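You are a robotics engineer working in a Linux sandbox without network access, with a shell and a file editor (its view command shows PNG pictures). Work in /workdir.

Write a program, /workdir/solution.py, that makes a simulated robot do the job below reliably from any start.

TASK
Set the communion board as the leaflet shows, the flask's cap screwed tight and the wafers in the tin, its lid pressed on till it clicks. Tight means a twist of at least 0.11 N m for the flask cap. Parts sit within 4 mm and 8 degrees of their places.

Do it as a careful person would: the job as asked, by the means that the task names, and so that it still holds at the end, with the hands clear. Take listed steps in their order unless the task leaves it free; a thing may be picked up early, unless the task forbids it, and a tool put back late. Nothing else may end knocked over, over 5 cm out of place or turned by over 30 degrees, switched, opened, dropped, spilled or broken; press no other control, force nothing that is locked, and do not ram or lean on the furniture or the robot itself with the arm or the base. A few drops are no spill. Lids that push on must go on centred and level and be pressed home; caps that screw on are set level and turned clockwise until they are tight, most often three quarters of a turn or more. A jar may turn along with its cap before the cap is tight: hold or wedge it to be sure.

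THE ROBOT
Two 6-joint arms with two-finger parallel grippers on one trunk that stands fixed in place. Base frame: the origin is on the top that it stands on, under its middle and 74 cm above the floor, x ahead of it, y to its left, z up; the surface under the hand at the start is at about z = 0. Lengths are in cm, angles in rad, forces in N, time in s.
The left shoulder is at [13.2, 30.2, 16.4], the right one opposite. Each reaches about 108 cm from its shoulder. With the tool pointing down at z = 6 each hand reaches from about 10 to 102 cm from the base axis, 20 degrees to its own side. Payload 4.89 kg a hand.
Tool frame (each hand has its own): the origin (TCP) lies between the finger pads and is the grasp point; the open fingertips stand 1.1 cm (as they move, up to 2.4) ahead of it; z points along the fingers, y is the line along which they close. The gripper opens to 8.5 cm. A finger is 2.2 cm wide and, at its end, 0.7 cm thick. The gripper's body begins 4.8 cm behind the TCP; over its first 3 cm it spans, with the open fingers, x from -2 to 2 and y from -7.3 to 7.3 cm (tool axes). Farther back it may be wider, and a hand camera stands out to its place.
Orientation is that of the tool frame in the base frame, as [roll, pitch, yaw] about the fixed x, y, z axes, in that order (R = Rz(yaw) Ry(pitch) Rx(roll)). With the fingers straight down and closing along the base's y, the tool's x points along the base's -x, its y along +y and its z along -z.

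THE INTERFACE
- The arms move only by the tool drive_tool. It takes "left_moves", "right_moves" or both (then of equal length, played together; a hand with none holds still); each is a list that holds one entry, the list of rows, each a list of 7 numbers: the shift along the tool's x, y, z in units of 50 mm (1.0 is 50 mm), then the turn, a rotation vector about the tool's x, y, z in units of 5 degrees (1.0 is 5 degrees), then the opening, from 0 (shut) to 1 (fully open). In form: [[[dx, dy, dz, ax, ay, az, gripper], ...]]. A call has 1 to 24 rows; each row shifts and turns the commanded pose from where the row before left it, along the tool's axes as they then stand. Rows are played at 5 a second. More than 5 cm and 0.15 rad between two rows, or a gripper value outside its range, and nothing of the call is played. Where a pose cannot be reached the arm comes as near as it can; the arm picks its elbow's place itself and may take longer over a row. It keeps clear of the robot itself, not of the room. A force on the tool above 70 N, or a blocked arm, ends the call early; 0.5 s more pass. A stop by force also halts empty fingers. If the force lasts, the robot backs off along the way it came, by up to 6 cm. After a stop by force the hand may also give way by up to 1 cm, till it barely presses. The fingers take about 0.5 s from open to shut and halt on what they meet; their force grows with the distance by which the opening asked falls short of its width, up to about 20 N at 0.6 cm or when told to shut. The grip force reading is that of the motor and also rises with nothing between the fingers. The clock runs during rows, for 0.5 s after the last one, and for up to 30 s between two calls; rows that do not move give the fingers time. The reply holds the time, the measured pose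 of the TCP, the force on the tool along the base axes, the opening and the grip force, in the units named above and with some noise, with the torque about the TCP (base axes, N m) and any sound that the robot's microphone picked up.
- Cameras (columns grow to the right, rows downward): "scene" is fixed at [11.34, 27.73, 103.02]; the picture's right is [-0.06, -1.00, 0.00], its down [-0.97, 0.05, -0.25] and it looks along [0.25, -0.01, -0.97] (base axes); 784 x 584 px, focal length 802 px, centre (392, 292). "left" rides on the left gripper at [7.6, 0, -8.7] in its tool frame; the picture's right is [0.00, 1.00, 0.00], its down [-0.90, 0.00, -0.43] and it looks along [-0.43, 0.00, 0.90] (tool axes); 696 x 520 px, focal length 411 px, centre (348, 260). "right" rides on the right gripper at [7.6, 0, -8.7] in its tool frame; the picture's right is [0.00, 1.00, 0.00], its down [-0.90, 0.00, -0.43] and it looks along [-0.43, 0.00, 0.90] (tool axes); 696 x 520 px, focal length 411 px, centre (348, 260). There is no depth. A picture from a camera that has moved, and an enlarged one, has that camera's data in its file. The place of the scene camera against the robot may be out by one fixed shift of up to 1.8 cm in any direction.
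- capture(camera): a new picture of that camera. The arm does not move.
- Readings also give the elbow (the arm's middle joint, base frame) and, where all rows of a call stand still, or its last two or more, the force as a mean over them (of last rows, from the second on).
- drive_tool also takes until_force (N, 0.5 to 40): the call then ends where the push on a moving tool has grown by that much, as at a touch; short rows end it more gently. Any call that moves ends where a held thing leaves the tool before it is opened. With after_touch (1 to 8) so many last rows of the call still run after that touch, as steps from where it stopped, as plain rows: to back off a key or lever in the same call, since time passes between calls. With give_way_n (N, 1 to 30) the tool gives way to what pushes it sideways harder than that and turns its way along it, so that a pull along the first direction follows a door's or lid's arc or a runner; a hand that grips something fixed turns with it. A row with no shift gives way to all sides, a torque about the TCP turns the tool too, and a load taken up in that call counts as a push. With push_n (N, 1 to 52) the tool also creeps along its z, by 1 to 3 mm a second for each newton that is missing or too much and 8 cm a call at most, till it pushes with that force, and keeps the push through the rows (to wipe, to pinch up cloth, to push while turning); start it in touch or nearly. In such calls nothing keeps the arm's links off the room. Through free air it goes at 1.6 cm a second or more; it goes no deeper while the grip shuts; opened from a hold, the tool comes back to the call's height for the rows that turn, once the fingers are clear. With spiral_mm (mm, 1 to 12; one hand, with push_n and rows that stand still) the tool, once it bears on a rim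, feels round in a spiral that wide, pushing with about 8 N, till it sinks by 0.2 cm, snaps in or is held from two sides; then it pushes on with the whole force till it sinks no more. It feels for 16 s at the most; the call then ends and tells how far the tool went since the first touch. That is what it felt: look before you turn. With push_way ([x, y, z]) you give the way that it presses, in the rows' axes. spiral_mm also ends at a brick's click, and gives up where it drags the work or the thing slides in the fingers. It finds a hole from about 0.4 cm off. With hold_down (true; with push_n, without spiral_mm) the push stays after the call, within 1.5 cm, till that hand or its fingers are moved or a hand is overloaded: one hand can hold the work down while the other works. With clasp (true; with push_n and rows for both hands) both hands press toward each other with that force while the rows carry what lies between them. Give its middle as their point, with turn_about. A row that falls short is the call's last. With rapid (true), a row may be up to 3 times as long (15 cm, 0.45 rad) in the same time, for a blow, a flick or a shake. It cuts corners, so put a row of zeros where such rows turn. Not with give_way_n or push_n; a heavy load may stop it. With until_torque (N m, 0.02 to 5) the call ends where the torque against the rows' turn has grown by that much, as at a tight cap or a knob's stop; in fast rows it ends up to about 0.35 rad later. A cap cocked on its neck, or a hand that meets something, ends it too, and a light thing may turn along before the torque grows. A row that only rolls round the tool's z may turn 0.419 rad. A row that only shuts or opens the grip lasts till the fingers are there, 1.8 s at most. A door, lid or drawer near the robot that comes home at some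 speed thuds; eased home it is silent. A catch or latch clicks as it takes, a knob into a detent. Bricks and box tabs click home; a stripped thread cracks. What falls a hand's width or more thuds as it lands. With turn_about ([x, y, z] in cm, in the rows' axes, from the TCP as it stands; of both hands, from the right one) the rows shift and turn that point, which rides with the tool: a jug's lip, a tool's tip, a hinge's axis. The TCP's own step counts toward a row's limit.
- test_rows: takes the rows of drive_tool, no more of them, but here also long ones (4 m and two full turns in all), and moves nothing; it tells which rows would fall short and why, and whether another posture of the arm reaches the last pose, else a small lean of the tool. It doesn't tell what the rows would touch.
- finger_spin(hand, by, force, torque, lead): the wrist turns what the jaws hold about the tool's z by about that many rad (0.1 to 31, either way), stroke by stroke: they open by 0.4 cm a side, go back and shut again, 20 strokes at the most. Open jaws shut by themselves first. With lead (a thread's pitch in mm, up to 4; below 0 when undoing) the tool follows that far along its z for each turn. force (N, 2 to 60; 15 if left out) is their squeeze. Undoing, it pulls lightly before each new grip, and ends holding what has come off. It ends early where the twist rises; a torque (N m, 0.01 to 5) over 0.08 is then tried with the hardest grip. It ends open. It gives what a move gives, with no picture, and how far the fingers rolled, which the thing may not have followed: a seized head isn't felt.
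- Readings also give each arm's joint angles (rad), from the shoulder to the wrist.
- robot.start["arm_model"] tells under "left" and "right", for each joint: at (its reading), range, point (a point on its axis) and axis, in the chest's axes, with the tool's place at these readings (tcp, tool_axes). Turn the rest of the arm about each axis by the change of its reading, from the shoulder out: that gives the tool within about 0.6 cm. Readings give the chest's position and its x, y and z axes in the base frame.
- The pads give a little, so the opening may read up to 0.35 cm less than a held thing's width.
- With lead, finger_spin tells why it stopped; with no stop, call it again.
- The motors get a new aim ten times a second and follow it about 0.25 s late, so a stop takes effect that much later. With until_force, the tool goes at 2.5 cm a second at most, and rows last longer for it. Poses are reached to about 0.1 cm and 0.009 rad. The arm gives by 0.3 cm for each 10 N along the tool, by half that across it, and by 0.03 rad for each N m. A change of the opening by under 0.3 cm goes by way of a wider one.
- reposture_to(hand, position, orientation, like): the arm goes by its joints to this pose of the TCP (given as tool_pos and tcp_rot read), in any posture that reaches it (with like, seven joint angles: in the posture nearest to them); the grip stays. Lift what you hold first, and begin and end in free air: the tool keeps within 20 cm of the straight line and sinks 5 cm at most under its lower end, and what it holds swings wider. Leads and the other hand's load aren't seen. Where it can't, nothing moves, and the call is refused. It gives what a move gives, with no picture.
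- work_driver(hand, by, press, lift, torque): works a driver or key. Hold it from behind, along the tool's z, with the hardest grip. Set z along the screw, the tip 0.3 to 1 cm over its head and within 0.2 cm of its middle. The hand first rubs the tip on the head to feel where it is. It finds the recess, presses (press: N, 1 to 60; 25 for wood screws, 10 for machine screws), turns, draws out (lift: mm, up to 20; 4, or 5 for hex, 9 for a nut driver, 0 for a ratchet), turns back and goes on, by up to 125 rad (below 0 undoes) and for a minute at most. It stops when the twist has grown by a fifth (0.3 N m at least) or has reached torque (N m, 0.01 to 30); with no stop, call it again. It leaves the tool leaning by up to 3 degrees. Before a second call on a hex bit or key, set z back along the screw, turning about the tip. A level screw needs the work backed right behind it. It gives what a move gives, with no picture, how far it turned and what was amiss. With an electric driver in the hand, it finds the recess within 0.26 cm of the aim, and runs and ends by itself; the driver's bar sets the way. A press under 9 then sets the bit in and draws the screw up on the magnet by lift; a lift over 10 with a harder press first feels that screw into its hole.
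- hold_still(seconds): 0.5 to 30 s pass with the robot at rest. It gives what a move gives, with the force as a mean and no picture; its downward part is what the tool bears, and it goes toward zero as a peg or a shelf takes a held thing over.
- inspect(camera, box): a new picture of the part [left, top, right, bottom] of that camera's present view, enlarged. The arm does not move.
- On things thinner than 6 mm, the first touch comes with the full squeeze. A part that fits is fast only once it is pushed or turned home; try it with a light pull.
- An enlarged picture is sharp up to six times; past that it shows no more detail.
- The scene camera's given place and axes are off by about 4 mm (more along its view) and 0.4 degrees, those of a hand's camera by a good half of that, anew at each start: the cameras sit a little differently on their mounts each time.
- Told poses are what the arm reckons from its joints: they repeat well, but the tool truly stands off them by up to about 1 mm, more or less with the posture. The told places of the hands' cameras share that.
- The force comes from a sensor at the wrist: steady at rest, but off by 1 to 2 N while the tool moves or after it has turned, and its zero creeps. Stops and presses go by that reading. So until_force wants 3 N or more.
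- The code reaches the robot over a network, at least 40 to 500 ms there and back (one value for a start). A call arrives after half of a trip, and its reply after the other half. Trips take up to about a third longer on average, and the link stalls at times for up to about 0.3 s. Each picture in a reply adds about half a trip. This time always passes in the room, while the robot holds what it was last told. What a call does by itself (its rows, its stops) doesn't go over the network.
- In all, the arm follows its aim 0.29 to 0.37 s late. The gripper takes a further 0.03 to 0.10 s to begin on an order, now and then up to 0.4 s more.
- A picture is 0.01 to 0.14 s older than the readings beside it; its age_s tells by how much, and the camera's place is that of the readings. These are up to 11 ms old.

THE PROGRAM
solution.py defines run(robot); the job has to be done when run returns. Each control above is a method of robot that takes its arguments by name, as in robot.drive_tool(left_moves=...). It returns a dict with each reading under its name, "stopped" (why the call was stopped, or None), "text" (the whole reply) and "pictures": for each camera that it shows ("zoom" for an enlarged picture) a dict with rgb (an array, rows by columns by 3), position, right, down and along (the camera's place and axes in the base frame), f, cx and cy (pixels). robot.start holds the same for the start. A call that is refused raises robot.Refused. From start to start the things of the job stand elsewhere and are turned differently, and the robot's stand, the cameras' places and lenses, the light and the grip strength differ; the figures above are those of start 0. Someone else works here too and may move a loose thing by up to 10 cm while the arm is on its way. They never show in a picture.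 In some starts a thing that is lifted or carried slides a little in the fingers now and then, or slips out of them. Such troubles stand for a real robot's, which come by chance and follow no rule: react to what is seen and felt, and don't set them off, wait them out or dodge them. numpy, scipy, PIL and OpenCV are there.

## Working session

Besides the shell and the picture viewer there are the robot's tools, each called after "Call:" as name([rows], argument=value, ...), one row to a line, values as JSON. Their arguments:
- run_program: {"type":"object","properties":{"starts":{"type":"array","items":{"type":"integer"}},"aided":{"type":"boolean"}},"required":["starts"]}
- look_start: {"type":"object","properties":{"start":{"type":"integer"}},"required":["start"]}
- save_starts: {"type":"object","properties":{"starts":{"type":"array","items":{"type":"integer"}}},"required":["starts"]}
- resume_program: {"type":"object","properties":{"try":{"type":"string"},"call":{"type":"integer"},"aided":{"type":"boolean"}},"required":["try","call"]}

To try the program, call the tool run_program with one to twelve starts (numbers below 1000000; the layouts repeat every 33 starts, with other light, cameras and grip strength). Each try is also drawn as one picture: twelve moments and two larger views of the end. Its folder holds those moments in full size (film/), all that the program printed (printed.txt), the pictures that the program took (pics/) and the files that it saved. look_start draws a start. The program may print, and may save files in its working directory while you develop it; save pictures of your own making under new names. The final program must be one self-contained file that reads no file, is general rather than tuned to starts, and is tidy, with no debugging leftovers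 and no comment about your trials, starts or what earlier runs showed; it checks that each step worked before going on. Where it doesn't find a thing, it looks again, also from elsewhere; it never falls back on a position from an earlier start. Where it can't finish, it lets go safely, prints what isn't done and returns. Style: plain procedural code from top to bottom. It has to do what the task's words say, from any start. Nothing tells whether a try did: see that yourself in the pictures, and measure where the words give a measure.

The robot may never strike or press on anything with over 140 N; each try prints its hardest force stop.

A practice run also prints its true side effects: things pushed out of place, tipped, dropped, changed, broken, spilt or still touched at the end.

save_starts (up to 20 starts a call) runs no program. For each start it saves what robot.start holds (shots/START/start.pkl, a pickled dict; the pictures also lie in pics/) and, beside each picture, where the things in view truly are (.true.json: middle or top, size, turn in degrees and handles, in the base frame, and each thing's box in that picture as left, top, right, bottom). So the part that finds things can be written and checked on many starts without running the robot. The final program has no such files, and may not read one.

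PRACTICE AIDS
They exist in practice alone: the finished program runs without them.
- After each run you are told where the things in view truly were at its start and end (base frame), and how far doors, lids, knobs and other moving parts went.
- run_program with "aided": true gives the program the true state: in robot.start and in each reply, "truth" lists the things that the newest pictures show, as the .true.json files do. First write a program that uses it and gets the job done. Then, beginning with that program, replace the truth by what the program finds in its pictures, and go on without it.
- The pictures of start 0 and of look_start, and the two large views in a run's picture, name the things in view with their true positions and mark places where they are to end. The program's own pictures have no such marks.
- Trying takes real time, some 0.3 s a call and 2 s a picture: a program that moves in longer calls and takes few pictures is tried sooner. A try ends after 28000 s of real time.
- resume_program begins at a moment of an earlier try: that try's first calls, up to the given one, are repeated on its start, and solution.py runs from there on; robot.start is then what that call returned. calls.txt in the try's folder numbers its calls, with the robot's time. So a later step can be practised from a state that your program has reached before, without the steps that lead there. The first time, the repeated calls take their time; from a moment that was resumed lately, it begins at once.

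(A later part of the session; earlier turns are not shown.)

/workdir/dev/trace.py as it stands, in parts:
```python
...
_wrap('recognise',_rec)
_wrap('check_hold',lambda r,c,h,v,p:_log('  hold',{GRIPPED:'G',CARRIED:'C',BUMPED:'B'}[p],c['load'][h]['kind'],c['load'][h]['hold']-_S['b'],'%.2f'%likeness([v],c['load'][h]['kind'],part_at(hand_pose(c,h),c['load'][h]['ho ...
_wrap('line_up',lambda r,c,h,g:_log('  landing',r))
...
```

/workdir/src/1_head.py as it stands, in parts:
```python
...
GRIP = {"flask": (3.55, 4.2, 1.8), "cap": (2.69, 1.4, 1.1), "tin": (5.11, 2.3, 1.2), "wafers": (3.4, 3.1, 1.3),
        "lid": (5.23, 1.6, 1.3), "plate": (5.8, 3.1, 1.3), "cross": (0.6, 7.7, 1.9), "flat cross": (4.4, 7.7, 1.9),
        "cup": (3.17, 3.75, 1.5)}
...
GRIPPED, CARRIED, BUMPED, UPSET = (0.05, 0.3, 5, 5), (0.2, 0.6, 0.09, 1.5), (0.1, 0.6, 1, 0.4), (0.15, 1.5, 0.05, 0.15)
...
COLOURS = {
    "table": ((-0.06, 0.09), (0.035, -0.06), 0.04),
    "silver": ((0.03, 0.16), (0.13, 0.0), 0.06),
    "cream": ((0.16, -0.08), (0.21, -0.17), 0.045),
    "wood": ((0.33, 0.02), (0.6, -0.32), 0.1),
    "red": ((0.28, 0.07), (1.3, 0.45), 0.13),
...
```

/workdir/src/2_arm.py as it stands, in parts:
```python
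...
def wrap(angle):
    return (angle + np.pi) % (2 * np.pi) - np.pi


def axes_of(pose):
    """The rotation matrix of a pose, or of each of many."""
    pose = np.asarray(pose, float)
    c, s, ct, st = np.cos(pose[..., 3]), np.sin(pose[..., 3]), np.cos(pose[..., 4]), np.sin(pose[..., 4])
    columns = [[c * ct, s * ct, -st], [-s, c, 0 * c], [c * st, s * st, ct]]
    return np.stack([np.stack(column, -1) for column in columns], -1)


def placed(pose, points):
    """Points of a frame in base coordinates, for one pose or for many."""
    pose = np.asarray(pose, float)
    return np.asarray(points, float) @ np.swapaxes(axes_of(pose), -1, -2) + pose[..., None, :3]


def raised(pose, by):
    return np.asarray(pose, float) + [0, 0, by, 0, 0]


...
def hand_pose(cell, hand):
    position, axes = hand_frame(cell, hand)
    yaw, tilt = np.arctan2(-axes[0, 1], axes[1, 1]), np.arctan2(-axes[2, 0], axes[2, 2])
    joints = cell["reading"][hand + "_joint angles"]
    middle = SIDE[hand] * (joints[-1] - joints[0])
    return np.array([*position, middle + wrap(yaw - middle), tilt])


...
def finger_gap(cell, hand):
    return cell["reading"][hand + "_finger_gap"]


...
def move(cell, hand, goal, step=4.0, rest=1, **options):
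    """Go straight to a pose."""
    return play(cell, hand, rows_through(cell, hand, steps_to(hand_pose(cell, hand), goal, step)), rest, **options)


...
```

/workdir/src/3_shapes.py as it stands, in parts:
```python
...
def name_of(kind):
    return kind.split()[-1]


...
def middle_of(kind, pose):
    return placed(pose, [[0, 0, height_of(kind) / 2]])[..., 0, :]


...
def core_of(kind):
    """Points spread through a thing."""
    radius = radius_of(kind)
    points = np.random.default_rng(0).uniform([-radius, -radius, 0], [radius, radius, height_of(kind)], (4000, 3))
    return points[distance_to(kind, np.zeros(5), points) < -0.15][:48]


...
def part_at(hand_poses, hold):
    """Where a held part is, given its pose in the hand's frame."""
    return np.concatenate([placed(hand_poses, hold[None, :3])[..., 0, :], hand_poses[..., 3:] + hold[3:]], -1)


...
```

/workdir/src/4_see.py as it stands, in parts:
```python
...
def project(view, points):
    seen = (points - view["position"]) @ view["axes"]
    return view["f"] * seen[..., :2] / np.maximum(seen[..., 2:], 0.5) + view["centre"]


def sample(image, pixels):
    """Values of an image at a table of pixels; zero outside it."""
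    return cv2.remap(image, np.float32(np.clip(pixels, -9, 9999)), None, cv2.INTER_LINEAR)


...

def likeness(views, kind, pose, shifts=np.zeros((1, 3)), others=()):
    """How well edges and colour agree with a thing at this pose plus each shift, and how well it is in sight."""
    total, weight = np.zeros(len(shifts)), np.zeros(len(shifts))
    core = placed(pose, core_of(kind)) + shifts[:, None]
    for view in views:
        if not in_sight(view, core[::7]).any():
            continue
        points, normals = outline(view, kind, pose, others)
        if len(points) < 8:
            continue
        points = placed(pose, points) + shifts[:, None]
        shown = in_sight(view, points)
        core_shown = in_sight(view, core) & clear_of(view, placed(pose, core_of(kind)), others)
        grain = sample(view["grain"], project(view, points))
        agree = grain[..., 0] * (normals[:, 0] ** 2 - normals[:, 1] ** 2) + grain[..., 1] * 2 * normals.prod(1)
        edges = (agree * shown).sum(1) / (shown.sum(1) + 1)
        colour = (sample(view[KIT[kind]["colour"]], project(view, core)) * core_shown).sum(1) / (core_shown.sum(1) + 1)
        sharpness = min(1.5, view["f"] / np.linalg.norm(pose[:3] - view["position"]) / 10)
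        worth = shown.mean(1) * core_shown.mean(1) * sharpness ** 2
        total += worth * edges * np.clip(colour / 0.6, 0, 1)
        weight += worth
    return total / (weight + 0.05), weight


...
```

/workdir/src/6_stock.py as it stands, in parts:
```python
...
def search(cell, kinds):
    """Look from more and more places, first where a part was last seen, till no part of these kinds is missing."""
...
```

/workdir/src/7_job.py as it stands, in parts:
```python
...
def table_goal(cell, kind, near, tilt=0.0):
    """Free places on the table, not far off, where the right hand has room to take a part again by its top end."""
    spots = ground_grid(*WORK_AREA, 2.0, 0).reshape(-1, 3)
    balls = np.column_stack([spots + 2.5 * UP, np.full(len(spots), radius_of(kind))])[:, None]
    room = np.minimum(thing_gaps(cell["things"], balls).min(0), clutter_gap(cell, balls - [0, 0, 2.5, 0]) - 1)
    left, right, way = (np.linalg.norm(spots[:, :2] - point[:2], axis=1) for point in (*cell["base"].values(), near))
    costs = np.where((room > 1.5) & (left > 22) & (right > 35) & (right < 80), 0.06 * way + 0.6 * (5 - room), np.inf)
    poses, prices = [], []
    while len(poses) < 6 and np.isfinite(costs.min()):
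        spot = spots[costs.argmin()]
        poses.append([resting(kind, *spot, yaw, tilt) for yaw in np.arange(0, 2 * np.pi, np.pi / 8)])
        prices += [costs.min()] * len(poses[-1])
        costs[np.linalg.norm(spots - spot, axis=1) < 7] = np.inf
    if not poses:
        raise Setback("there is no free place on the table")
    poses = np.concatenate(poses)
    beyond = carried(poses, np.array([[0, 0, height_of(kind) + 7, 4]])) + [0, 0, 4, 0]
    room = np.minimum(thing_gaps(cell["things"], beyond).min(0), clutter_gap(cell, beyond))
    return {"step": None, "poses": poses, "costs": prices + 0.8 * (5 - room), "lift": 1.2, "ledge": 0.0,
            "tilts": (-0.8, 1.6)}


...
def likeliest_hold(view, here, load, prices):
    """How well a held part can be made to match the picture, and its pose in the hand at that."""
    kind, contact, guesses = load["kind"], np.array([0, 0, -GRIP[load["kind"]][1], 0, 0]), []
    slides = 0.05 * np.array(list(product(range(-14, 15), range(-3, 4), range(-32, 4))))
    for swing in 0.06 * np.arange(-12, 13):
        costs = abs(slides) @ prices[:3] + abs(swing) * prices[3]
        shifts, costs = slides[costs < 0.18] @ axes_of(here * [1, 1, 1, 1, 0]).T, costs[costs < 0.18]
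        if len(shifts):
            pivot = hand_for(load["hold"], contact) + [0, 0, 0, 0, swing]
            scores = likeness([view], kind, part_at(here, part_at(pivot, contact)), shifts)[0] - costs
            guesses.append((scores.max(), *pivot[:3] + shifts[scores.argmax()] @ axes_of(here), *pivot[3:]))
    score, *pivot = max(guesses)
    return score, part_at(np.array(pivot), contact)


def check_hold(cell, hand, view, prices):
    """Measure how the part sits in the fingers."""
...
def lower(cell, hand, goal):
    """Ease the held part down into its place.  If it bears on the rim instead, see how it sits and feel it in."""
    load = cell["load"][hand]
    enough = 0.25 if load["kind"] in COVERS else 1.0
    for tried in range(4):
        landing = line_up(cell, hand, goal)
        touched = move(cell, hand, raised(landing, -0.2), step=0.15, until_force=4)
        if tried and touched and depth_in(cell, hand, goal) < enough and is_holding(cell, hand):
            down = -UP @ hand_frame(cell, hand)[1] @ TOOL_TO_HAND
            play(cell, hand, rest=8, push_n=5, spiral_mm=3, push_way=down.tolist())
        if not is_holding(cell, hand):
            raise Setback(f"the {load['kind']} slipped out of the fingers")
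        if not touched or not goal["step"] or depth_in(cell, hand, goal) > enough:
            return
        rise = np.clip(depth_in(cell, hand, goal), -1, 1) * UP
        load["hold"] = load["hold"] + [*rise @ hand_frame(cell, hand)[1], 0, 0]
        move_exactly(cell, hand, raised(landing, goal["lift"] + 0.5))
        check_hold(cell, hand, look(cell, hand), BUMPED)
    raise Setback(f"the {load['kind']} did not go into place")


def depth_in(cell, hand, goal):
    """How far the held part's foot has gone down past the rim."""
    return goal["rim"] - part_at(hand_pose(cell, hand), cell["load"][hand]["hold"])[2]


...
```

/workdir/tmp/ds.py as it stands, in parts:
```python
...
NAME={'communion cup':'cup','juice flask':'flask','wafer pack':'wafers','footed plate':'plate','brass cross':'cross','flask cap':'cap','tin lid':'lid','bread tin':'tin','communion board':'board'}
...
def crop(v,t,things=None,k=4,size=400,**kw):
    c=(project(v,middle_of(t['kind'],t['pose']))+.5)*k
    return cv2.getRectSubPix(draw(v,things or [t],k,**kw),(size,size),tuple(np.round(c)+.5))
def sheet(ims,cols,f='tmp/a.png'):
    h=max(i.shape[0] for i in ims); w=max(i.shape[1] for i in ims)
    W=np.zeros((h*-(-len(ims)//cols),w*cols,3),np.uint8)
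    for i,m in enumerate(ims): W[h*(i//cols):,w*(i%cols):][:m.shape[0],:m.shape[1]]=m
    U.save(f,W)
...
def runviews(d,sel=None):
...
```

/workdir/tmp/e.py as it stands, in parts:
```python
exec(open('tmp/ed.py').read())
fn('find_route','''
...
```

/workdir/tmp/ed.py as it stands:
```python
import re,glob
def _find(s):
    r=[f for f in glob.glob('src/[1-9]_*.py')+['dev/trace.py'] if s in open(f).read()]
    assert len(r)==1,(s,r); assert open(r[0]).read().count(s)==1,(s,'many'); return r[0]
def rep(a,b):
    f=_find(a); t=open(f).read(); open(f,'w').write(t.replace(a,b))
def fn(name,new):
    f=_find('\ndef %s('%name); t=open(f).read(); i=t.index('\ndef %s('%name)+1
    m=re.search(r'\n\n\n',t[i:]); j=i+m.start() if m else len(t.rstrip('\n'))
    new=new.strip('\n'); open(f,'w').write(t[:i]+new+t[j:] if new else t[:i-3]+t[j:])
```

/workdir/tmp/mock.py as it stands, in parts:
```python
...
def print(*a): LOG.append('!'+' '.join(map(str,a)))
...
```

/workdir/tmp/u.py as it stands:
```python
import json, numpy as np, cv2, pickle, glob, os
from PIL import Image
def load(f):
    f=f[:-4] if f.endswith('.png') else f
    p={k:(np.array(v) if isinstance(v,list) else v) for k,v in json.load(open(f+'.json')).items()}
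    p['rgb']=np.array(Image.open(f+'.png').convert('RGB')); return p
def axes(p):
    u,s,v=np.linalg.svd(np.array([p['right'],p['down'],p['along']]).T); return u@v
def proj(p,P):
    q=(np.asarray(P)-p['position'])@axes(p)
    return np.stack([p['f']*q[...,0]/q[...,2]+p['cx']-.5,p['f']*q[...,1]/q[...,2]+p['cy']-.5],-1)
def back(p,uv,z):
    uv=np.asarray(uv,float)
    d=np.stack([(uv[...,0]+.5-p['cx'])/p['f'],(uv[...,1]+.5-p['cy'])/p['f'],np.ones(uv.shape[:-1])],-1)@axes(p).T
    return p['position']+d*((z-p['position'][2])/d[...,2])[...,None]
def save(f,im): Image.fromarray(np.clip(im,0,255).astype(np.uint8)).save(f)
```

```bash
cd /workdir && cat > tmp/held.py <<'E'
exec(open('tmp/ds.py').read())
np.set_printoptions(precision=2)
P=pickle.load(open(f'runs/{sys.argv[1]}/data.pkl','rb')); a,b=int(sys.argv[2]),int(sys.argv[3])
for i,p in enumerate(P):
    c=p['cell']
    if a<=p['call']<=b and c['load']:
        h=list(c['load'])[0]; L=c['load'][h]; here=hand_pose(c,h); est=middle_of(L['kind'],part_at(here,L['hold']))
        T=[x for x in p['truth'] if NAME.get(x['name'])==L['kind'].split()[-1]]
        if not T: continue
        t=min(T,key=lambda x:np.linalg.norm(est-x['centre'])); B=[(x['centre'][:2],x['yaw']) for x in p['truth'] if x['name']=='communion board']
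        print(p['call'],p['by'],'hand',here,'true in hand',(t['centre']-here[:3])@axes_of(here),'tilt',t['tilt'],'prior est',middle_of(L['kind'],L['hold']),'%.0f'%np.degrees(here[4]+L['hold'][4]),B,c['board']['pose'][:2])
E
python3 tmp/held.py 032_start29 60 100; python3 tmp/held.py 032_start31 605 760; sed -n '/^\[605 /,/^\[656 /p' runs/032_start31/log.txt | grep -v "see [cpltfw]"| cut -c1-250
```

```text
65 pick_up hand [43.19  0.35  4.72 -3.12  0.  ] true in hand [-0.21 -0.05 -0.82] tilt 0 prior est [-0.01  0.   -0.82] 0 [([22.3, 11.3], -84.0)] [22.2  11.24]
70 line_up hand [24.2  20.77  8.04 -3.03  0.  ] true in hand [-0.2  -0.01 -0.84] tilt 0 prior est [ 0.04  0.1  -0.82] 0 [([22.3, 11.3], -84.0)] [22.2  11.24]
75 look_with hand [22.18 11.27 27.98 -0.69  0.  ] true in hand [-0.14  0.05 -0.78] tilt 0 prior est [ 0.04  0.05 -0.87] 0 [([22.3, 11.3], -84.0)] [22.2  11.24]
79 line_up hand [24.29 20.64  8.24  1.16 -0.  ] true in hand [-0.17  0.03 -0.84] tilt 0 prior est [ 0.04  0.05 -0.87] -0 [([22.3, 11.3], -84.0)] [22.2  11.24]
87 lower hand [24.39 20.75  8.68  1.15  0.01] true in hand [-0.17  0.02 -0.88] tilt 1 prior est [-0.16  0.1  -0.41] 0 [([22.3, 11.3], -84.0)] [22.18 11.2 ]
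92 line_up hand [24.44 21.01  7.75  1.15 -0.  ] true in hand [-0.12 -0.01 -0.85] tilt 1 prior est [-0.41  0.1  -0.41] -0 [([22.3, 11.3], -84.0)] [22.18 11.2 ]
616 pick_up hand [39.14  4.7   4.64  2.07  0.26] true in hand [ 0.47 -0.04 -2.71] tilt 0 prior est [ 0.48  0.   -2.71] 0 [([18.7, 19.8], -8.0)] [18.8  19.85]
621 line_up hand [20.9  15.45  8.12  2.48  0.26] true in hand [ 0.53 -0.08 -2.68] tilt 3 prior est [ 0.53 -0.05 -2.7 ] 0 [([18.7, 19.8], -8.0)] [18.8  19.85]
625 line_up hand [20.45 15.74  7.98  2.49  0.86] true in hand [ 0.5  -0.07 -2.6 ] tilt 34 prior est [ 1.55 -0.05 -2.29] -0 [([18.7, 19.8], -8.0)] [18.8  19.84]
633 lower hand [20.31 15.75  8.44  2.49  0.86] true in hand [ 0.46 -0.09 -2.6 ] tilt 35 prior est [ 1.15 -0.05 -2.08] 0 [([18.7, 19.8], -8.0)] [18.83 19.84]
639 line_up hand [22.   15.34  7.45 -0.13  0.98] true in hand [ 0.48 -0.09 -2.61] tilt 41 prior est [ 1.28 -0.1  -1.9 ] 0 [([18.7, 19.8], -8.0)] [18.83 19.84]
643 line_up hand [21.84 15.34  7.81 -0.13  0.98] true in hand [ 0.43 -0.1  -2.62] tilt 41 prior est [ 1.64 -0.05 -2.08] 0 [([18.7, 19.8], -8.0)] [18.79 19.86]
647 line_up hand [21.8  15.25  7.92 -0.13  0.93] true in hand [ 0.46 -0.09 -2.59] tilt 38 prior est [ 1.58 -0.05 -2.17] 0 [([18.7, 19.8], -8.0)] [18.78 19.85]
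656 lower hand [21.77 15.28  8.3  -0.13  0.92] true in hand [ 0.59 -0.1  -2.54] tilt 35 prior est [ 0.96 -0.05 -1.71] 0 [([18.7, 19.8], -8.0)] [18.8  19.83]
661 line_up hand [21.7  15.25  7.5  -0.13  0.93] true in hand [ 0.58 -0.07 -2.56] tilt 35 prior est [ 1.05 -0.05 -1.59] 0 [([18.7, 19.8], -8.0)] [18.8  19.83]
670 lower hand [21.81 15.24  8.17 -0.14  0.92] true in hand [ 0.37 -0.08 -2.44] tilt 37 prior est [ 0.71 -0.05 -1.47] -0 [([18.6, 19.7], -8.0)] [18.75 19.79]
675 line_up hand [21.66 15.24  7.49 -0.13  0.93] true in hand [ 0.37 -0.06 -2.49] tilt 37 prior est [ 0.77 -0.05 -1.39] 0 [([18.6, 19.7], -8.0)] [18.75 19.79]
682 lower hand [21.58 15.21  8.16 -0.13  0.92] true in hand [ 0.47 -0.13 -2.46] tilt 35 prior est [ 0.89 -0.05 -1.54] 0 [([18.6, 19.6], -8.0)] [18.71 19.69]
687 line_up hand [16.2   0.54  4.76  1.18  0.93] true in hand [ 0.51 -0.12 -2.41] tilt 35 prior est [ 0.92 -0.05 -1.5 ] 0 [([18.6, 19.6], -8.0)] [18.71 19.69]
691 line_up hand [16.21  0.66  5.47  1.18  0.93] true in hand [ 0.51 -0.12 -2.43] tilt 35 prior est [ 1.45 -0.05 -1.97] 0 [([18.6, 19.6], -8.0)] [18.71 19.69]
722 pick_up hand [27.32 -0.4   4.61  2.34 -0.01] true in hand [-0.    0.01 -2.71] tilt 0 prior est [ 0.02  0.   -2.71] -0 [([18.6, 19.6], -8.0)] [18.71 19.65]
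727 line_up hand [20.86 15.11  8.03  2.48  0.  ] true in hand [ 0.05  0.04 -2.73] tilt 0 prior est [ 0.02 -0.05 -2.71] 0 [([18.6, 19.6], -8.0)] [18.71 19.65]
745 pick_up hand [17.19  3.65  2.72  1.28  0.79] true in hand [-1.27  0.11 -3.13] tilt 84 prior est [-1.17  0.   -3.04] 84 [([18.6, 19.6], -8.0)] [18.7  19.65]
751 line_up hand [25.93  3.03  6.12 -1.57 -0.68] true in hand [-1.22  0.07 -3.15] tilt 2 prior est [-1.2  -0.   -3.08] 0 [([18.6, 19.6], -8.0)] [18.7  19.65]
755 line_up hand [25.6   4.97  6.29 -1.18 -0.68] true in hand [-1.27  0.04 -3.08] tilt 2 prior est [-1.2  -0.   -3.08] -0 [([18.6, 19.6], -8.0)] [18.7  19.65]
759 line_up hand [25.66  4.9   6.24 -1.18 -0.68] true in hand [-1.27  0.07 -3.14] tilt 2 prior est [-1.2  -0.   -3.08] -0 [([18.6, 19.6], -8.0)] [18.7  19.65]
[605 1037] == do_step ('cup', (2.8, -4.2), 0.8, 2.4)
[605 1037] plan 0.3s cup[39.32  4.51  0.   -0.02  0.  ] right cost 4.5 pick [39.22  4.7   4.57  2.07  0.26] park 2.88 
[611 1045]     r {'until_force': 6} [39.18, 4.71, 4.54] F [0.3, -0.4, 0.4] Tz -0.01 g 4.8   
[616 1052]   hold G cup [ 0.05 -0.05  0.01  0.    0.  ] 0.59 gap 3.08
[621 1060]   hold C cup [ 1.98  0.    1.    0.   -0.6 ] 0.50 gap 3.08
[621 1060]   see board [ 0.   -0.01 -0.01  0.  ] 0.66/0.8 
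[625 1065]   hold C cup [-0.07 -0.   -0.08  0.    0.  ] 0.73 gap 3.08
[625 1065]   see board [ 0.02  0.    0.01 -0.  ] 0.67/0.3 
[628 1070]   landing [20.36 15.77  5.36  2.49  0.86]
[629 1070]     r {'until_force': 4} [20.36, 15.73, 6.52] F [-0.5, 0.1, 0.9] Tz 0.08 g 3.08 touch  
[633 1076]   hold B cup [ 0.27 -0.05  0.36  0.   -0.12] 0.71 gap 3.08
[639 1086]   hold C cup [ 0.36  0.05 -0.18  0.    0.  ] 0.66 gap 3.08
[639 1086]   see board [-0.04  0.02 -0.   -0.  ] 0.66/0.5 
[643 1091]   hold C cup [-0.13  0.   -0.18  0.    0.06] 0.76 gap 3.08
[643 1091]   see board [-0.01 -0.01 -0.02 -0.  ] 0.66/0.5 
[647 1095]   hold C cup [0. 0. 0. 0. 0.] 0.78 gap 3.08
[647 1095]   see board [ 0.02 -0.02 -0.01  0.  ] 0.69/0.5 
[650 1099]   landing [21.8  15.25  5.22 -0.13  0.92]
[651 1099]     r {'until_force': 4} [21.8, 15.29, 6.42] F [0.3, -0.4, 0.6] Tz -0.03 g 3.08 touch  
[652 1102]     r {'push_n': 5, 'spiral_mm': 3, 'push_way': [-0.7968116683391832, 0.0009623250768313468, 0.6042269764988765]} [22.53, 14.88, 6.09] F [4.8, 7.5, 7.3] Tz -0.09 g 3.08   
[656 1121]   hold B cup [0.09 0.   0.12 0.   0.  ] 0.65 gap 3.08
```

```bash
cd /workdir && python3 - <<'E'
import glob,re
for f in sorted(glob.glob('runs/0[23]*/log.txt')):
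    if int(f[5:8])<25: continue
    L=open(f).read().splitlines()
    for i,l in enumerate(L):
        if 'hold B' in l:
            j=max(k for k in range(i) if 'landing' in L[k]); z=float(L[j].split('[')[2].split()[2]); t=float(L[j].split('[')[2].strip(' ]').split()[4])
            m=re.search(r'\} \[(.*?)\] F \[(.*?)\]',L[j+1]); h=[x for x in L[:j] if 'hold C' in x][-1]
            print(f[5:16],l[:62],'| tilt',t,'over landing %.2f'%(float(m[1].split(',')[2])-z),'F',m[2])
E
python3 - <<'E'
exec(open('/workdir/tmp/ds.py').read())
V=runviews('runs/032_start31',lambda p:p['call'] in (616,621,625,745,751,755))
ims=[]
for v in V:
    c=v['cell']; h='right'; hold=c['load'][h]['hold']; pose=part_at(hand_pose(c,h),hold)
    px=project(v,placed(pose,core_of('cup'))[None])
    print(v['call'],likeness([v],'cup',pose),sample(v['silver'],px).mean(),likeliest_hold(v,hand_pose(c,h),c['load'][h],CARRIED))
    ims.append(crop(v,dict(kind='cup',pose=pose),k=2,size=420))
sheet(ims,3)
E
```

```text
025_start4/ [273 428]   hold B plate [-0.05  0.   -0.01  0.    0.  ] 0.62  | tilt 0.26 over landing 1.45 F 0.7, -1.0, -0.4
025_start5/ [56 110]   hold B flask [ 0.   0.  -0.6  0.   0. ] 0.52 gap 3. | tilt -0.0 over landing 1.01 F -1.1, -0.2, -0.7
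025_start7/ [80 136]   hold B cap [-0.05 -0.05  0.    0.    0.  ] 0.78 gap | tilt -0.0 over landing 0.53 F 0.3, 0.1, 0.5
025_start7/ [175 313]   hold B tin [-0.43 -0.    0.12  0.    0.  ] 0.56 ga | tilt -0.26 over landing 0.86 F -0.1, -0.8, -0.9
025_start7/ [324 555]   hold B plate [-0.15 -0.1   0.    0.    0.  ] 0.66  | tilt 0.0 over landing 1.43 F 0.8, -0.7, 0.3
025_start8/ [1239 1748]   hold B cross [0.04 0.   0.02 0.   0.  ] 0.00 gap | tilt 0.52 over landing 1.74 F 0.0, -0.6, -1.8
028_start11 [232 399]   hold B tin [-0.1   0.05 -0.    0.    0.  ] 0.56 ga | tilt -0.0 over landing 0.85 F 0.1, 0.3, -0.3
028_start11 [398 643]   hold B cross [-0.05  0.   -0.    0.    0.  ] 0.74  | tilt 0.0 over landing 1.45 F 0.2, -0.8, -1.5
028_start12 [97 166]   hold B cap [ 0.   -0.05  0.    0.    0.  ] 0.77 gap | tilt 0.0 over landing 0.58 F -0.5, -0.3, 0.9
028_start12 [326 565]   hold B cross [0. 0. 0. 0. 0.] 0.70 gap 0.59 | tilt 0.0 over landing 1.45 F -0.2, 0.0, 0.0
028_start13 [199 378]   hold B cross [-0.2  0.   0.   0.   0. ] 0.70 gap 0 | tilt 0.0 over landing 1.37 F 0.6, -0.8, -1.8
028_start14 [287 483]   hold B plate [-0.19  0.1  -0.05  0.    0.  ] 0.73  | tilt 0.26 over landing 1.19 F -0.8, 0.6, -0.4
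028_start3/ [315 545]   hold B plate [0. 0. 0. 0. 0.] 0.57 gap 5.76 | tilt 0.26 over landing 1.24 F 0.7, 0.2, -0.8
028_start3/ [352 597]   hold B cross [-0.05  0.   -0.    0.    0.  ] 0.73  | tilt -0.0 over landing 1.44 F 0.3, 0.8, -0.5
028_start8/ [413 720]   hold B cross [-0.44  0.   -0.42  0.    0.06] 0.52  | tilt 0.79 over landing 1.32 F -0.6, 0.8, -0.5
029_start13 [121 207]   hold B flask [ 0.13  0.   -0.48  0.    0.  ] 0.49  | tilt 0.26 over landing 1.12 F -0.3, 0.2, -0.2
029_start13 [158 257]   hold B cap [-0.1  0.   0.   0.   0. ] 0.71 gap 2.5 | tilt -0.0 over landing 0.43 F -0.4, -0.5, 0.5
029_start13 [351 565]   hold B plate [-0.05  0.15 -0.01  0.    0.  ] 0.63  | tilt 0.26 over landing 1.21 F -1.1, -0.5, 0.1
029_start18 [389 652]   hold B cross [0. 0. 0. 0. 0.] 0.71 gap 0.61 | tilt 0.0 over landing 1.46 F 0.2, 1.4, -0.2
029_start19 [66 111]   hold B flask [ 0.   0.  -0.5  0.   0. ] 0.52 gap 3. | tilt 0.0 over landing 1.07 F 0.3, 0.0, -0.5
029_start19 [213 350]   hold B tin [-0.2  -0.05 -0.    0.    0.  ] 0.63 ga | tilt -0.0 over landing 0.87 F -0.2, -0.2, 1.0
029_start20 [295 530]   hold B plate [-0.1   0.05 -0.03  0.    0.  ] 0.70  | tilt 0.26 over landing 1.11 F 0.3, 1.0, -0.1
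029_start21 [74 136]   hold B flask [ 0.09 -0.05 -0.54  0.    0.  ] 0.55 g | tilt 0.26 over landing 1.00 F -0.7, 0.9, -0.2
029_start21 [314 498]   hold B cross [-0.24  0.    0.06  0.    0.  ] 0.73  | tilt -0.26 over landing 1.32 F -0.3, 0.9, -1.9
029_start22 [185 351]   hold B tin [-0.19 -0.    0.05  0.    0.  ] 0.56 ga | tilt -0.26 over landing 0.87 F -0.2, -1.1, -0.6
029_start23 [699 1280]   hold B cross [-0.15 -0.   -0.    0.    0.  ] 0.77 | tilt 0.0 over landing 1.35 F 0.0, 0.8, -0.4
031_start22 [178 337]   hold B tin [-0.39 -0.    0.11  0.    0.  ] 0.56 ga | tilt -0.26 over landing 0.90 F -0.7, -3.0, 0.8
031_start23 [702 4172]   hold B tin [-0.1  0.  -0.   0.   0. ] 0.70 gap 5. | tilt -0.0 over landing 0.93 F 0.2, -0.4, 0.5
031_start23 [838 4362]   hold B cross [-0.05 -0.1  -0.    0.    0.  ] 0.76 | tilt 0.0 over landing 1.51 F -0.5, 0.2, -0.3
031_start26 [103 176]   hold B cap [-0.05  0.   -0.    0.    0.  ] 0.76 ga | tilt -0.0 over landing 0.53 F -0.1, 0.6, -0.3
031_start26 [186 329]   hold B tin [0. 0. 0. 0. 0.] 0.39 gap 5.04 | tilt -0.0 over landing 1.14 F 0.6, 0.2, 0.3
031_start26 [363 591]   hold B cup [-0.5  -0.15 -0.    0.    0.  ] 0.65 ga | tilt -0.0 over landing 1.01 F 1.1, -1.7, -0.3
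031_start27 [289 439]   hold B cross [-0.1   0.05 -0.    0.    0.  ] 0.69  | tilt 0.0 over landing 1.43 F 0.3, -0.2, -1.5
032_start23 [322 543]   hold B cross [-0.05 -0.05  0.    0.    0.  ] 0.73  | tilt 0.0 over landing 1.44 F -0.8, 0.2, -0.6
032_start28 [310 493]   hold B cross [-0.1  0.   0.   0.   0. ] 0.72 gap 0 | tilt 0.0 over landing 1.46 F 0.6, -0.3, -1.3
032_start29 [87 140]   hold B flask [-0.25  0.   -0.    0.    0.  ] 0.36 g | tilt 0.0 over landing 1.12 F 1.3, 0.2, -0.7
032_start29 [198 336]   hold B tin [-0.1   0.    0.03  0.    0.  ] 0.41 ga | tilt -0.26 over landing 1.02 F 1.7, -0.3, -0.5
032_start29 [315 502]   hold B cross [-0.05  0.1   0.    0.    0.  ] 0.75  | tilt 0.0 over landing 1.40 F 0.2, -0.1, -0.9
032_start30 [107 164]   hold B cap [-0.1  0.   0.   0.   0. ] 0.77 gap 2.5 | tilt 0.0 over landing 0.42 F -0.7, 0.0, -0.3
032_start30 [272 432]   hold B plate [-0.1  -0.05  0.    0.    0.  ] 0.59  | tilt 0.0 over landing 1.39 F 0.2, -0.6, 0.7
032_start30 [319 498]   hold B cross [-0.05  0.   -0.01  0.    0.  ] 0.71  | tilt 0.26 over landing 1.27 F -0.6, 0.3, -0.6
032_start31 [180 321]   hold B tin [-0.1  0.   0.   0.   0. ] 0.58 gap 5.0 | tilt -0.0 over landing 0.90 F 0.2, -0.5, -0.1
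032_start31 [633 1076]   hold B cup [ 0.27 -0.05  0.36  0.   -0.12] 0.71 g | tilt 0.86 over landing 1.16 F -0.5, 0.1, 0.9
032_start31 [656 1121]   hold B cup [0.09 0.   0.12 0.   0.  ] 0.65 gap 3. | tilt 0.92 over landing 1.20 F 0.3, -0.4, 0.6
032_start31 [670 1153]   hold B cup [0.06 0.   0.08 0.   0.  ] 0.58 gap 3. | tilt 0.92 over landing 1.35 F 0.4, -0.6, 0.7
032_start31 [682 1183]   hold B cup [0.03 0.   0.04 0.   0.  ] 0.63 gap 3. | tilt 0.92 over landing 1.27 F 0.5, -0.5, 0.2
032_start32 [262 466]   hold B lid [-0.15 -0.05  0.    0.    0.  ] 0.80 ga | tilt 0.0 over landing 0.26 F -0.6, 0.4, -0.4
616 (array([0.422]), array([2.206])) 0.4791666666666667 (np.float64(0.5480303170890536), array([ 1.019, -0.05 , -4.531,  0.   , -0.262]))
621 (array([0.17]), array([2.25])) 0.14583333333333334 (np.float64(0.20823011839552888), array([ 0.936, -0.05 , -4.605,  0.   , -0.262]))
625 (array([0.672]), array([2.25])) 0.8541666666666666 (np.float64(0.7105020199112599), array([ 2.93 , -0.05 , -3.605,  0.   , -0.862]))
745 (array([0.463]), array([2.25])) 0.9375 (np.float64(0.5067197102389238), array([-2.396, -0.   , -4.554,  0.   ,  0.681]))
751 (array([0.106]), array([2.25])) 0.14583333333333334 (np.float64(0.10625668061228863), array([-2.396, -0.   , -4.554,  0.   ,  0.681]))
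755 (array([0.141]), array([2.25])) 0.1875 (np.float64(0.14062354411159086), array([-2.396, -0.   , -4.554,  0.   ,  0.681]))
```

View /workdir/tmp/a.png

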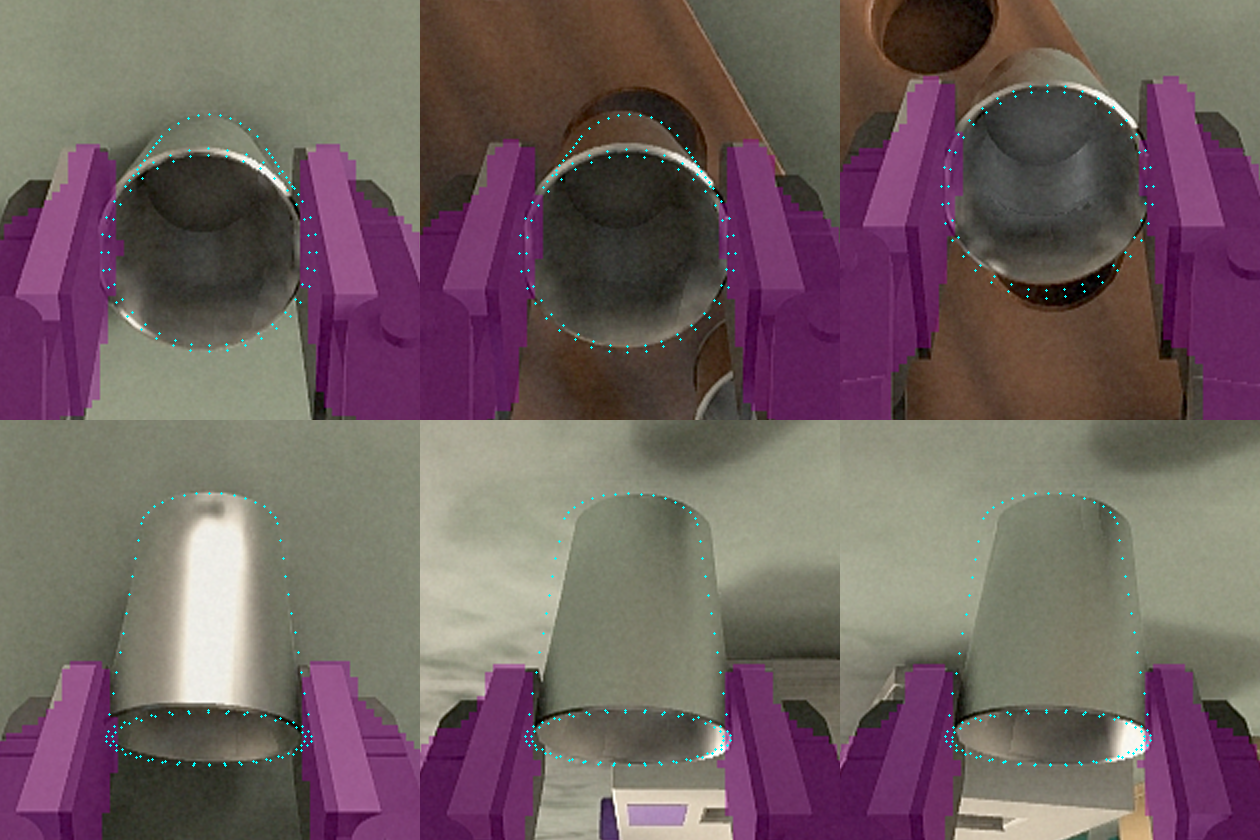

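```bash
cd /workdir && python3 - <<'E'
exec(open('tmp/ed.py').read())
rep('''def likeness(views, kind, pose, shifts=np.zeros((1, 3)), others=()):''','''def likeness(views, kind, pose, shifts=np.zeros((1, 3)), others=(), any_colour=False):''')
rep('''np.clip(colour / 0.6, 0, 1)''','''np.clip(colour / 0.6, any_colour, 1)''')
rep('''            scores = likeness([view], kind, part_at(here, part_at(pivot, contact)), shifts)[0] - costs
''','''            scores = likeness([view], kind, part_at(here, part_at(pivot, contact)), shifts, any_colour=True)[0] - costs
''')
rep('''    """How well a held part can be made to match the picture, and its pose in the hand at that."""''',
'''    """How well a held part can be made to match the picture, and its pose in the hand at that.

    Only edges count: from so close, polished metal takes on the colour of what is under it.
    """''')
rep('''        if tried and touched and''','''        if touched and 0.3 < depth_in(cell, hand, goal) < enough:
            touched = move(cell, hand, raised(landing, -0.2), step=0.15, until_force=6)
        if tried and touched and''')
rep('''"lift": 1.2, "ledge": 0.0,
''','''"rim": 0.0, "lift": 1.2, "ledge": 0.0,
''')
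rep('''        if touched and 0.3 <''','''        if touched and goal["step"] and 0.3 <''')
rep('''"rim": 0.0, "lift": 1.2''','''"lift": 1.2''')
rep("c['load'][h]['hold']))[0][0],'gap'","c['load'][h]['hold']),any_colour=True)[0][0],'gap'")
E
cat > tmp/evh.py <<'E'
exec(open('tmp/ds.py').read())
from multiprocessing import Pool
cv2.setNumThreads(1)
def one(d):
    R=[]
    for v in runviews(d,lambda p:p['cell']['load'] and p['by'] in('pick_up','line_up','lower')):
        c=v['cell']; h=list(c['load'])[0]; L=c['load'][h]; here=hand_pose(c,h); est=middle_of(L['kind'],part_at(here,L['hold']))
        T=[x for x in v['truth'] if NAME.get(x['name'])==name_of(L['kind'])]
        if not T: continue
        t=min(T,key=lambda x:np.linalg.norm(est-x['centre']))
        R.append(dict(d=d[5:],call=v['call'],by=v['by'],here=here,load=dict(L),true=(t['centre']-here[:3])@axes_of(here),tilt=t['tilt'],
           view={k:(v[k].astype(np.float16) if k in('grain',) else v[k]) for k in('position','axes','f','centre','grain')},rng=v['range'][::4,::4].astype(np.float16)))
    pickle.dump(R,open('tmp/held/'+d[5:]+'.pkl','wb')); return len(R)
import os; os.makedirs('tmp/held',exist_ok=True)
D=[d for d in sorted(glob.glob('runs/0*_start*')) if int(d[5:8]) in (28,29,31,32) and not os.path.exists('tmp/held/'+d[5:]+'.pkl')]
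with Pool(2) as p: print(p.map(one,D))
E
df -h . | tail -1; time OMP_NUM_THREADS=1 python3 tmp/evh.py; du -sh tmp/held
```

```text
/dev/vda        252G  4.3G   77G   6% /
[35, 28, 22, 27, 29, 28, 30, 40, 35, 27, 33, 32, 28, 29, 27, 23, 28, 30, 25, 23, 32, 26, 27, 29, 30, 29, 57, 27]
1.2G	tmp/held
real	0m57.133s
user	1m33.218s
sys	0m4.638s
```

```bash
cd /workdir && cat > tmp/evh2.py <<'E'
exec(open('tmp/ds.py').read())
from multiprocessing import Pool
cv2.setNumThreads(1); np.set_printoptions(precision=2)
if len(sys.argv)>1: exec(open(sys.argv[1]).read())
def one(f):
    out=[]; load=None
    for r in pickle.load(open(f,'rb')):
        v=r['view']; v['grain']=np.float32(v['grain']); v['range']=cv2.resize(np.float32(r['rng']),(696,520),interpolation=cv2.INTER_NEAREST)
        for c in COLOURS: v[c]=np.ones((520,696),np.uint8)
        if r['by']=='pick_up': load=dict(r['load']); load.pop('score',0); first=None
        if load is None: continue
        cell={'load':{'h':load}}; globals()['hand_pose']=lambda c,h:r['here']; prior=load['hold'].copy()
        pr=GRIPPED if r['by']=='pick_up' else CARRIED
        s,_=likeliest_hold(v,r['here'],load,pr); s2,h2=likeliest_hold(v,r['here'],load,UPSET) if FULL else (0,prior)
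        try: check_hold(cell,'h',v,pr); bad=0
        except Setback: bad=1
        k=load['kind']; e=middle_of(k,load['hold'])-r['true']
        out.append(dict(d=r['d'],call=r['call'],by=r['by'],k=k,s=s,s0=load['score'],s2=s2,e=e,e2=middle_of(k,h2)-r['true'],sw2=h2[4]-prior[4],bad=bad,dt=abs(np.degrees(wrap(r['here'][4]+load['hold'][4])))-r['tilt'],ep=middle_of(k,prior)-r['true']))
    return out
FULL=False
with Pool(2) as p: R=sum(p.map(one,sorted(glob.glob('tmp/held/*.pkl'))),[])
pickle.dump(R,open('tmp/evh2.pkl','wb'))
for k in GRIP:
    r=[x for x in R if x['k']==k and x['by']!='pick_up']
    if r: print(k,len(r),'score',np.percentile([x['s'] for x in r],[0,5,50]),'ratio',np.percentile([x['s']/x['s0'] for x in r],[0,5]),'mean',np.mean([x['e'] for x in r],0),'sd',np.std([x['e'] for x in r],0))
for x in R:
    if abs(x['e']).max()>0.33 or x['bad'] or abs(x['dt'])>5: print(x['d'],x['call'],x['by'],x['k'],'%.2f/%.2f'%(x['s'],x['s0']),x['e'],'prior',x['ep'],'dt %.0f'%x['dt'],x['bad'])
E
time OMP_NUM_THREADS=1 python3 tmp/evh2.py
```

```text
flask 49 score [0.11 0.12 0.48] ratio [0.18 0.2 ] mean [0.04 0.03 0.08] sd [0.5  0.09 0.19]
cap 44 score [0.58 0.64 0.75] ratio [0.82 0.88] mean [ 0.08 -0.   -0.09] sd [0.12 0.08 0.09]
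tin 45 score [0.39 0.4  0.64] ratio [0.58 0.62] mean [-0.01  0.02 -0.03] sd [0.09 0.09 0.07]
wafers 32 score [0.44 0.54 0.7 ] ratio [0.63 0.76] mean [ 0.02  0.02 -0.05] sd [0.11 0.1  0.08]
lid 49 score [0.57 0.7  0.79] ratio [0.75 0.87] mean [-0.01  0.01 -0.05] sd [0.1  0.08 0.06]
plate 44 score [0.46 0.52 0.66] ratio [0.72 0.81] mean [ 0.01  0.03 -0.01] sd [0.1  0.1  0.08]
cross 65 score [0.43 0.5  0.71] ratio [0.67 0.79] mean [0.03 0.01 0.  ] sd [0.11 0.09 0.08]
flat cross 1 score [0.51 0.51 0.51] ratio [1.04 1.04] mean [-0.05  0.05 -0.2 ] sd [0. 0. 0.]
cup 146 score [0.39 0.52 0.7 ] ratio [0.61 0.77] mean [ 0.07 -0.   -0.05] sd [0.12 0.09 0.07]
028_start8 349 pick_up plate 0.26/0.26 [-0.06  0.01  0.15] prior [-0.06  0.01  0.15] dt -0 1
029_start13 72 line_up flask 0.12/0.60 [ 0.16 -0.08  0.7 ] prior [ 0.16 -0.08  0.7 ] dt -9 1
029_start13 76 line_up flask 0.12/0.60 [ 0.13 -0.01  0.69] prior [ 0.13 -0.01  0.69] dt -10 1
029_start13 80 line_up flask 0.11/0.60 [ 0.18 -0.06  0.61] prior [ 0.18 -0.06  0.61] dt -10 1
029_start13 84 line_up flask 0.12/0.60 [ 0.18 -0.01  0.6 ] prior [ 0.18 -0.01  0.6 ] dt -10 1
029_start13 414 pick_up cup 0.68/0.68 [ 0.34 -0.01  0.  ] prior [ 0.29 -0.01  0.  ] dt 0 0
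031_start23 60 pick_up flask 0.31/0.31 [ 2.7  -0.05  0.  ] prior [2.65 0.   0.  ] dt 0 0
031_start23 65 line_up flask 0.33/0.31 [ 2.71 -0.03 -0.01] prior [ 2.71 -0.03 -0.01] dt -1 0
031_start23 83 pick_up flask 0.30/0.30 [-2.44  0.17  0.62] prior [-2.59  0.07  0.66] dt -0 0
031_start23 89 line_up flask 0.15/0.30 [-1.78  0.15  0.48] prior [-1.83  0.15  0.49] dt -179 0
031_start23 93 line_up flask 0.12/0.30 [-0.91  0.09  0.18] prior [-1.03  0.09  0.29] dt -167 0
031_start23 97 line_up flask 0.15/0.30 [-0.73  0.07  0.13] prior [-0.73  0.07  0.13] dt -177 0
031_start26 367 line_up cup 0.61/0.62 [ 0.12 -0.01 -0.39] prior [ 0.12 -0.01 -0.34] dt -3 0
032_start29 414 pick_up cup 0.65/0.65 [ 0.35  0.14 -0.2 ] prior [ 0.39  0.04 -0.23] dt -1 0
real	0m58.933s
user	1m34.939s
sys	0m7.265s
```

```bash
cd /workdir && python3 tmp/held.py 029_start13 55 90; python3 tmp/held.py 028_start8 345 365; python3 - <<'E'
exec(open('/workdir/tmp/ds.py').read())
V=runviews('runs/029_start13',lambda p:60<p['call']<78 and p['cell']['load'])+runviews('runs/028_start8',lambda p:345<p['call']<362 and p['cell']['load'])
ims=[]
for v in V:
    c=v['cell']; h=list(c['load'])[0]; L=c['load'][h]; pose=part_at(hand_pose(c,h),L['hold'])
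    print(v['call'],L['hold'],finger_gap(c,h),likeliest_hold(v,hand_pose(c,h),L,UPSET))
    ims.append(crop(v,dict(kind=L['kind'],pose=pose),k=2,size=420))
sheet(ims,3)
E
```

```text
65 pick_up hand [17.57 36.46  4.58 -0.53  0.79] true in hand [-0.9   0.06 -1.88] tilt 0 prior est [-0.83  0.   -1.79] 0 [([20.0, 18.3], 71.0)] [20.06 18.09]
72 line_up hand [ 5.82 19.37  5.78 -0.39  0.78] true in hand [-1.02 -0.02 -2.52] tilt 9 prior est [-0.86 -0.1  -1.83] -0 [([20.0, 18.3], 71.0)] [20.06 18.09]
76 line_up hand [ 5.83 19.35  5.78 -0.39  0.78] true in hand [-1.   -0.09 -2.51] tilt 10 prior est [-0.86 -0.1  -1.83] -0 [([20.0, 18.3], 71.0)] [20.06 18.09]
80 line_up hand [ 5.79 19.4   5.78 -0.39  0.79] true in hand [-1.05 -0.04 -2.43] tilt 10 prior est [-0.86 -0.1  -1.83] -0 [([20.0, 18.3], 71.0)] [20.06 18.09]
84 line_up hand [ 5.8  19.35  5.78 -0.39  0.79] true in hand [-1.04 -0.09 -2.43] tilt 10 prior est [-0.86 -0.1  -1.83] -0 [([20.0, 18.3], 71.0)] [20.06 18.09]
349 pick_up hand [30.49 29.44  3.5   1.57 -0.53] true in hand [ 0.73 -0.01 -2.05] tilt 62 prior est [ 0.67  0.   -1.9 ] -62 [([21.6, 20.0], 1.0)] [21.55 20.04]
354 line_up hand [29.61 33.81  4.7   3.54  0.55] true in hand [ 0.72 -0.03 -2.02] tilt 0 prior est [ 0.67  0.   -1.9 ] -0 [([21.6, 20.0], 1.0)] [21.55 20.04]
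65 [ 1.929  0.    -4.548  0.    -0.785] 3.57 (np.float64(0.4967280548479712), array([ 1.822, -0.05 , -4.443,  0.   , -0.785]))
72 [ 1.894 -0.1   -4.584  0.    -0.785] 3.57 (np.float64(0.15266795234138636), array([ 1.8  , -0.1  , -4.849,  0.   , -0.665]))
76 [ 1.894 -0.1   -4.584  0.    -0.785] 3.57 (np.float64(0.14508645107492965), array([ 1.8  , -0.1  , -4.848,  0.   , -0.665]))
349 [ 1.536  0.    -3.301  0.    -0.551] 5.71 (np.float64(0.26739657125908234), array([ 1.375,  0.   , -3.394,  0.   , -0.491]))
354 [ 1.536  0.    -3.301  0.    -0.551] 5.71 (np.float64(0.7788329576651833), array([ 1.631,  0.   , -3.36 ,  0.   , -0.551]))
```

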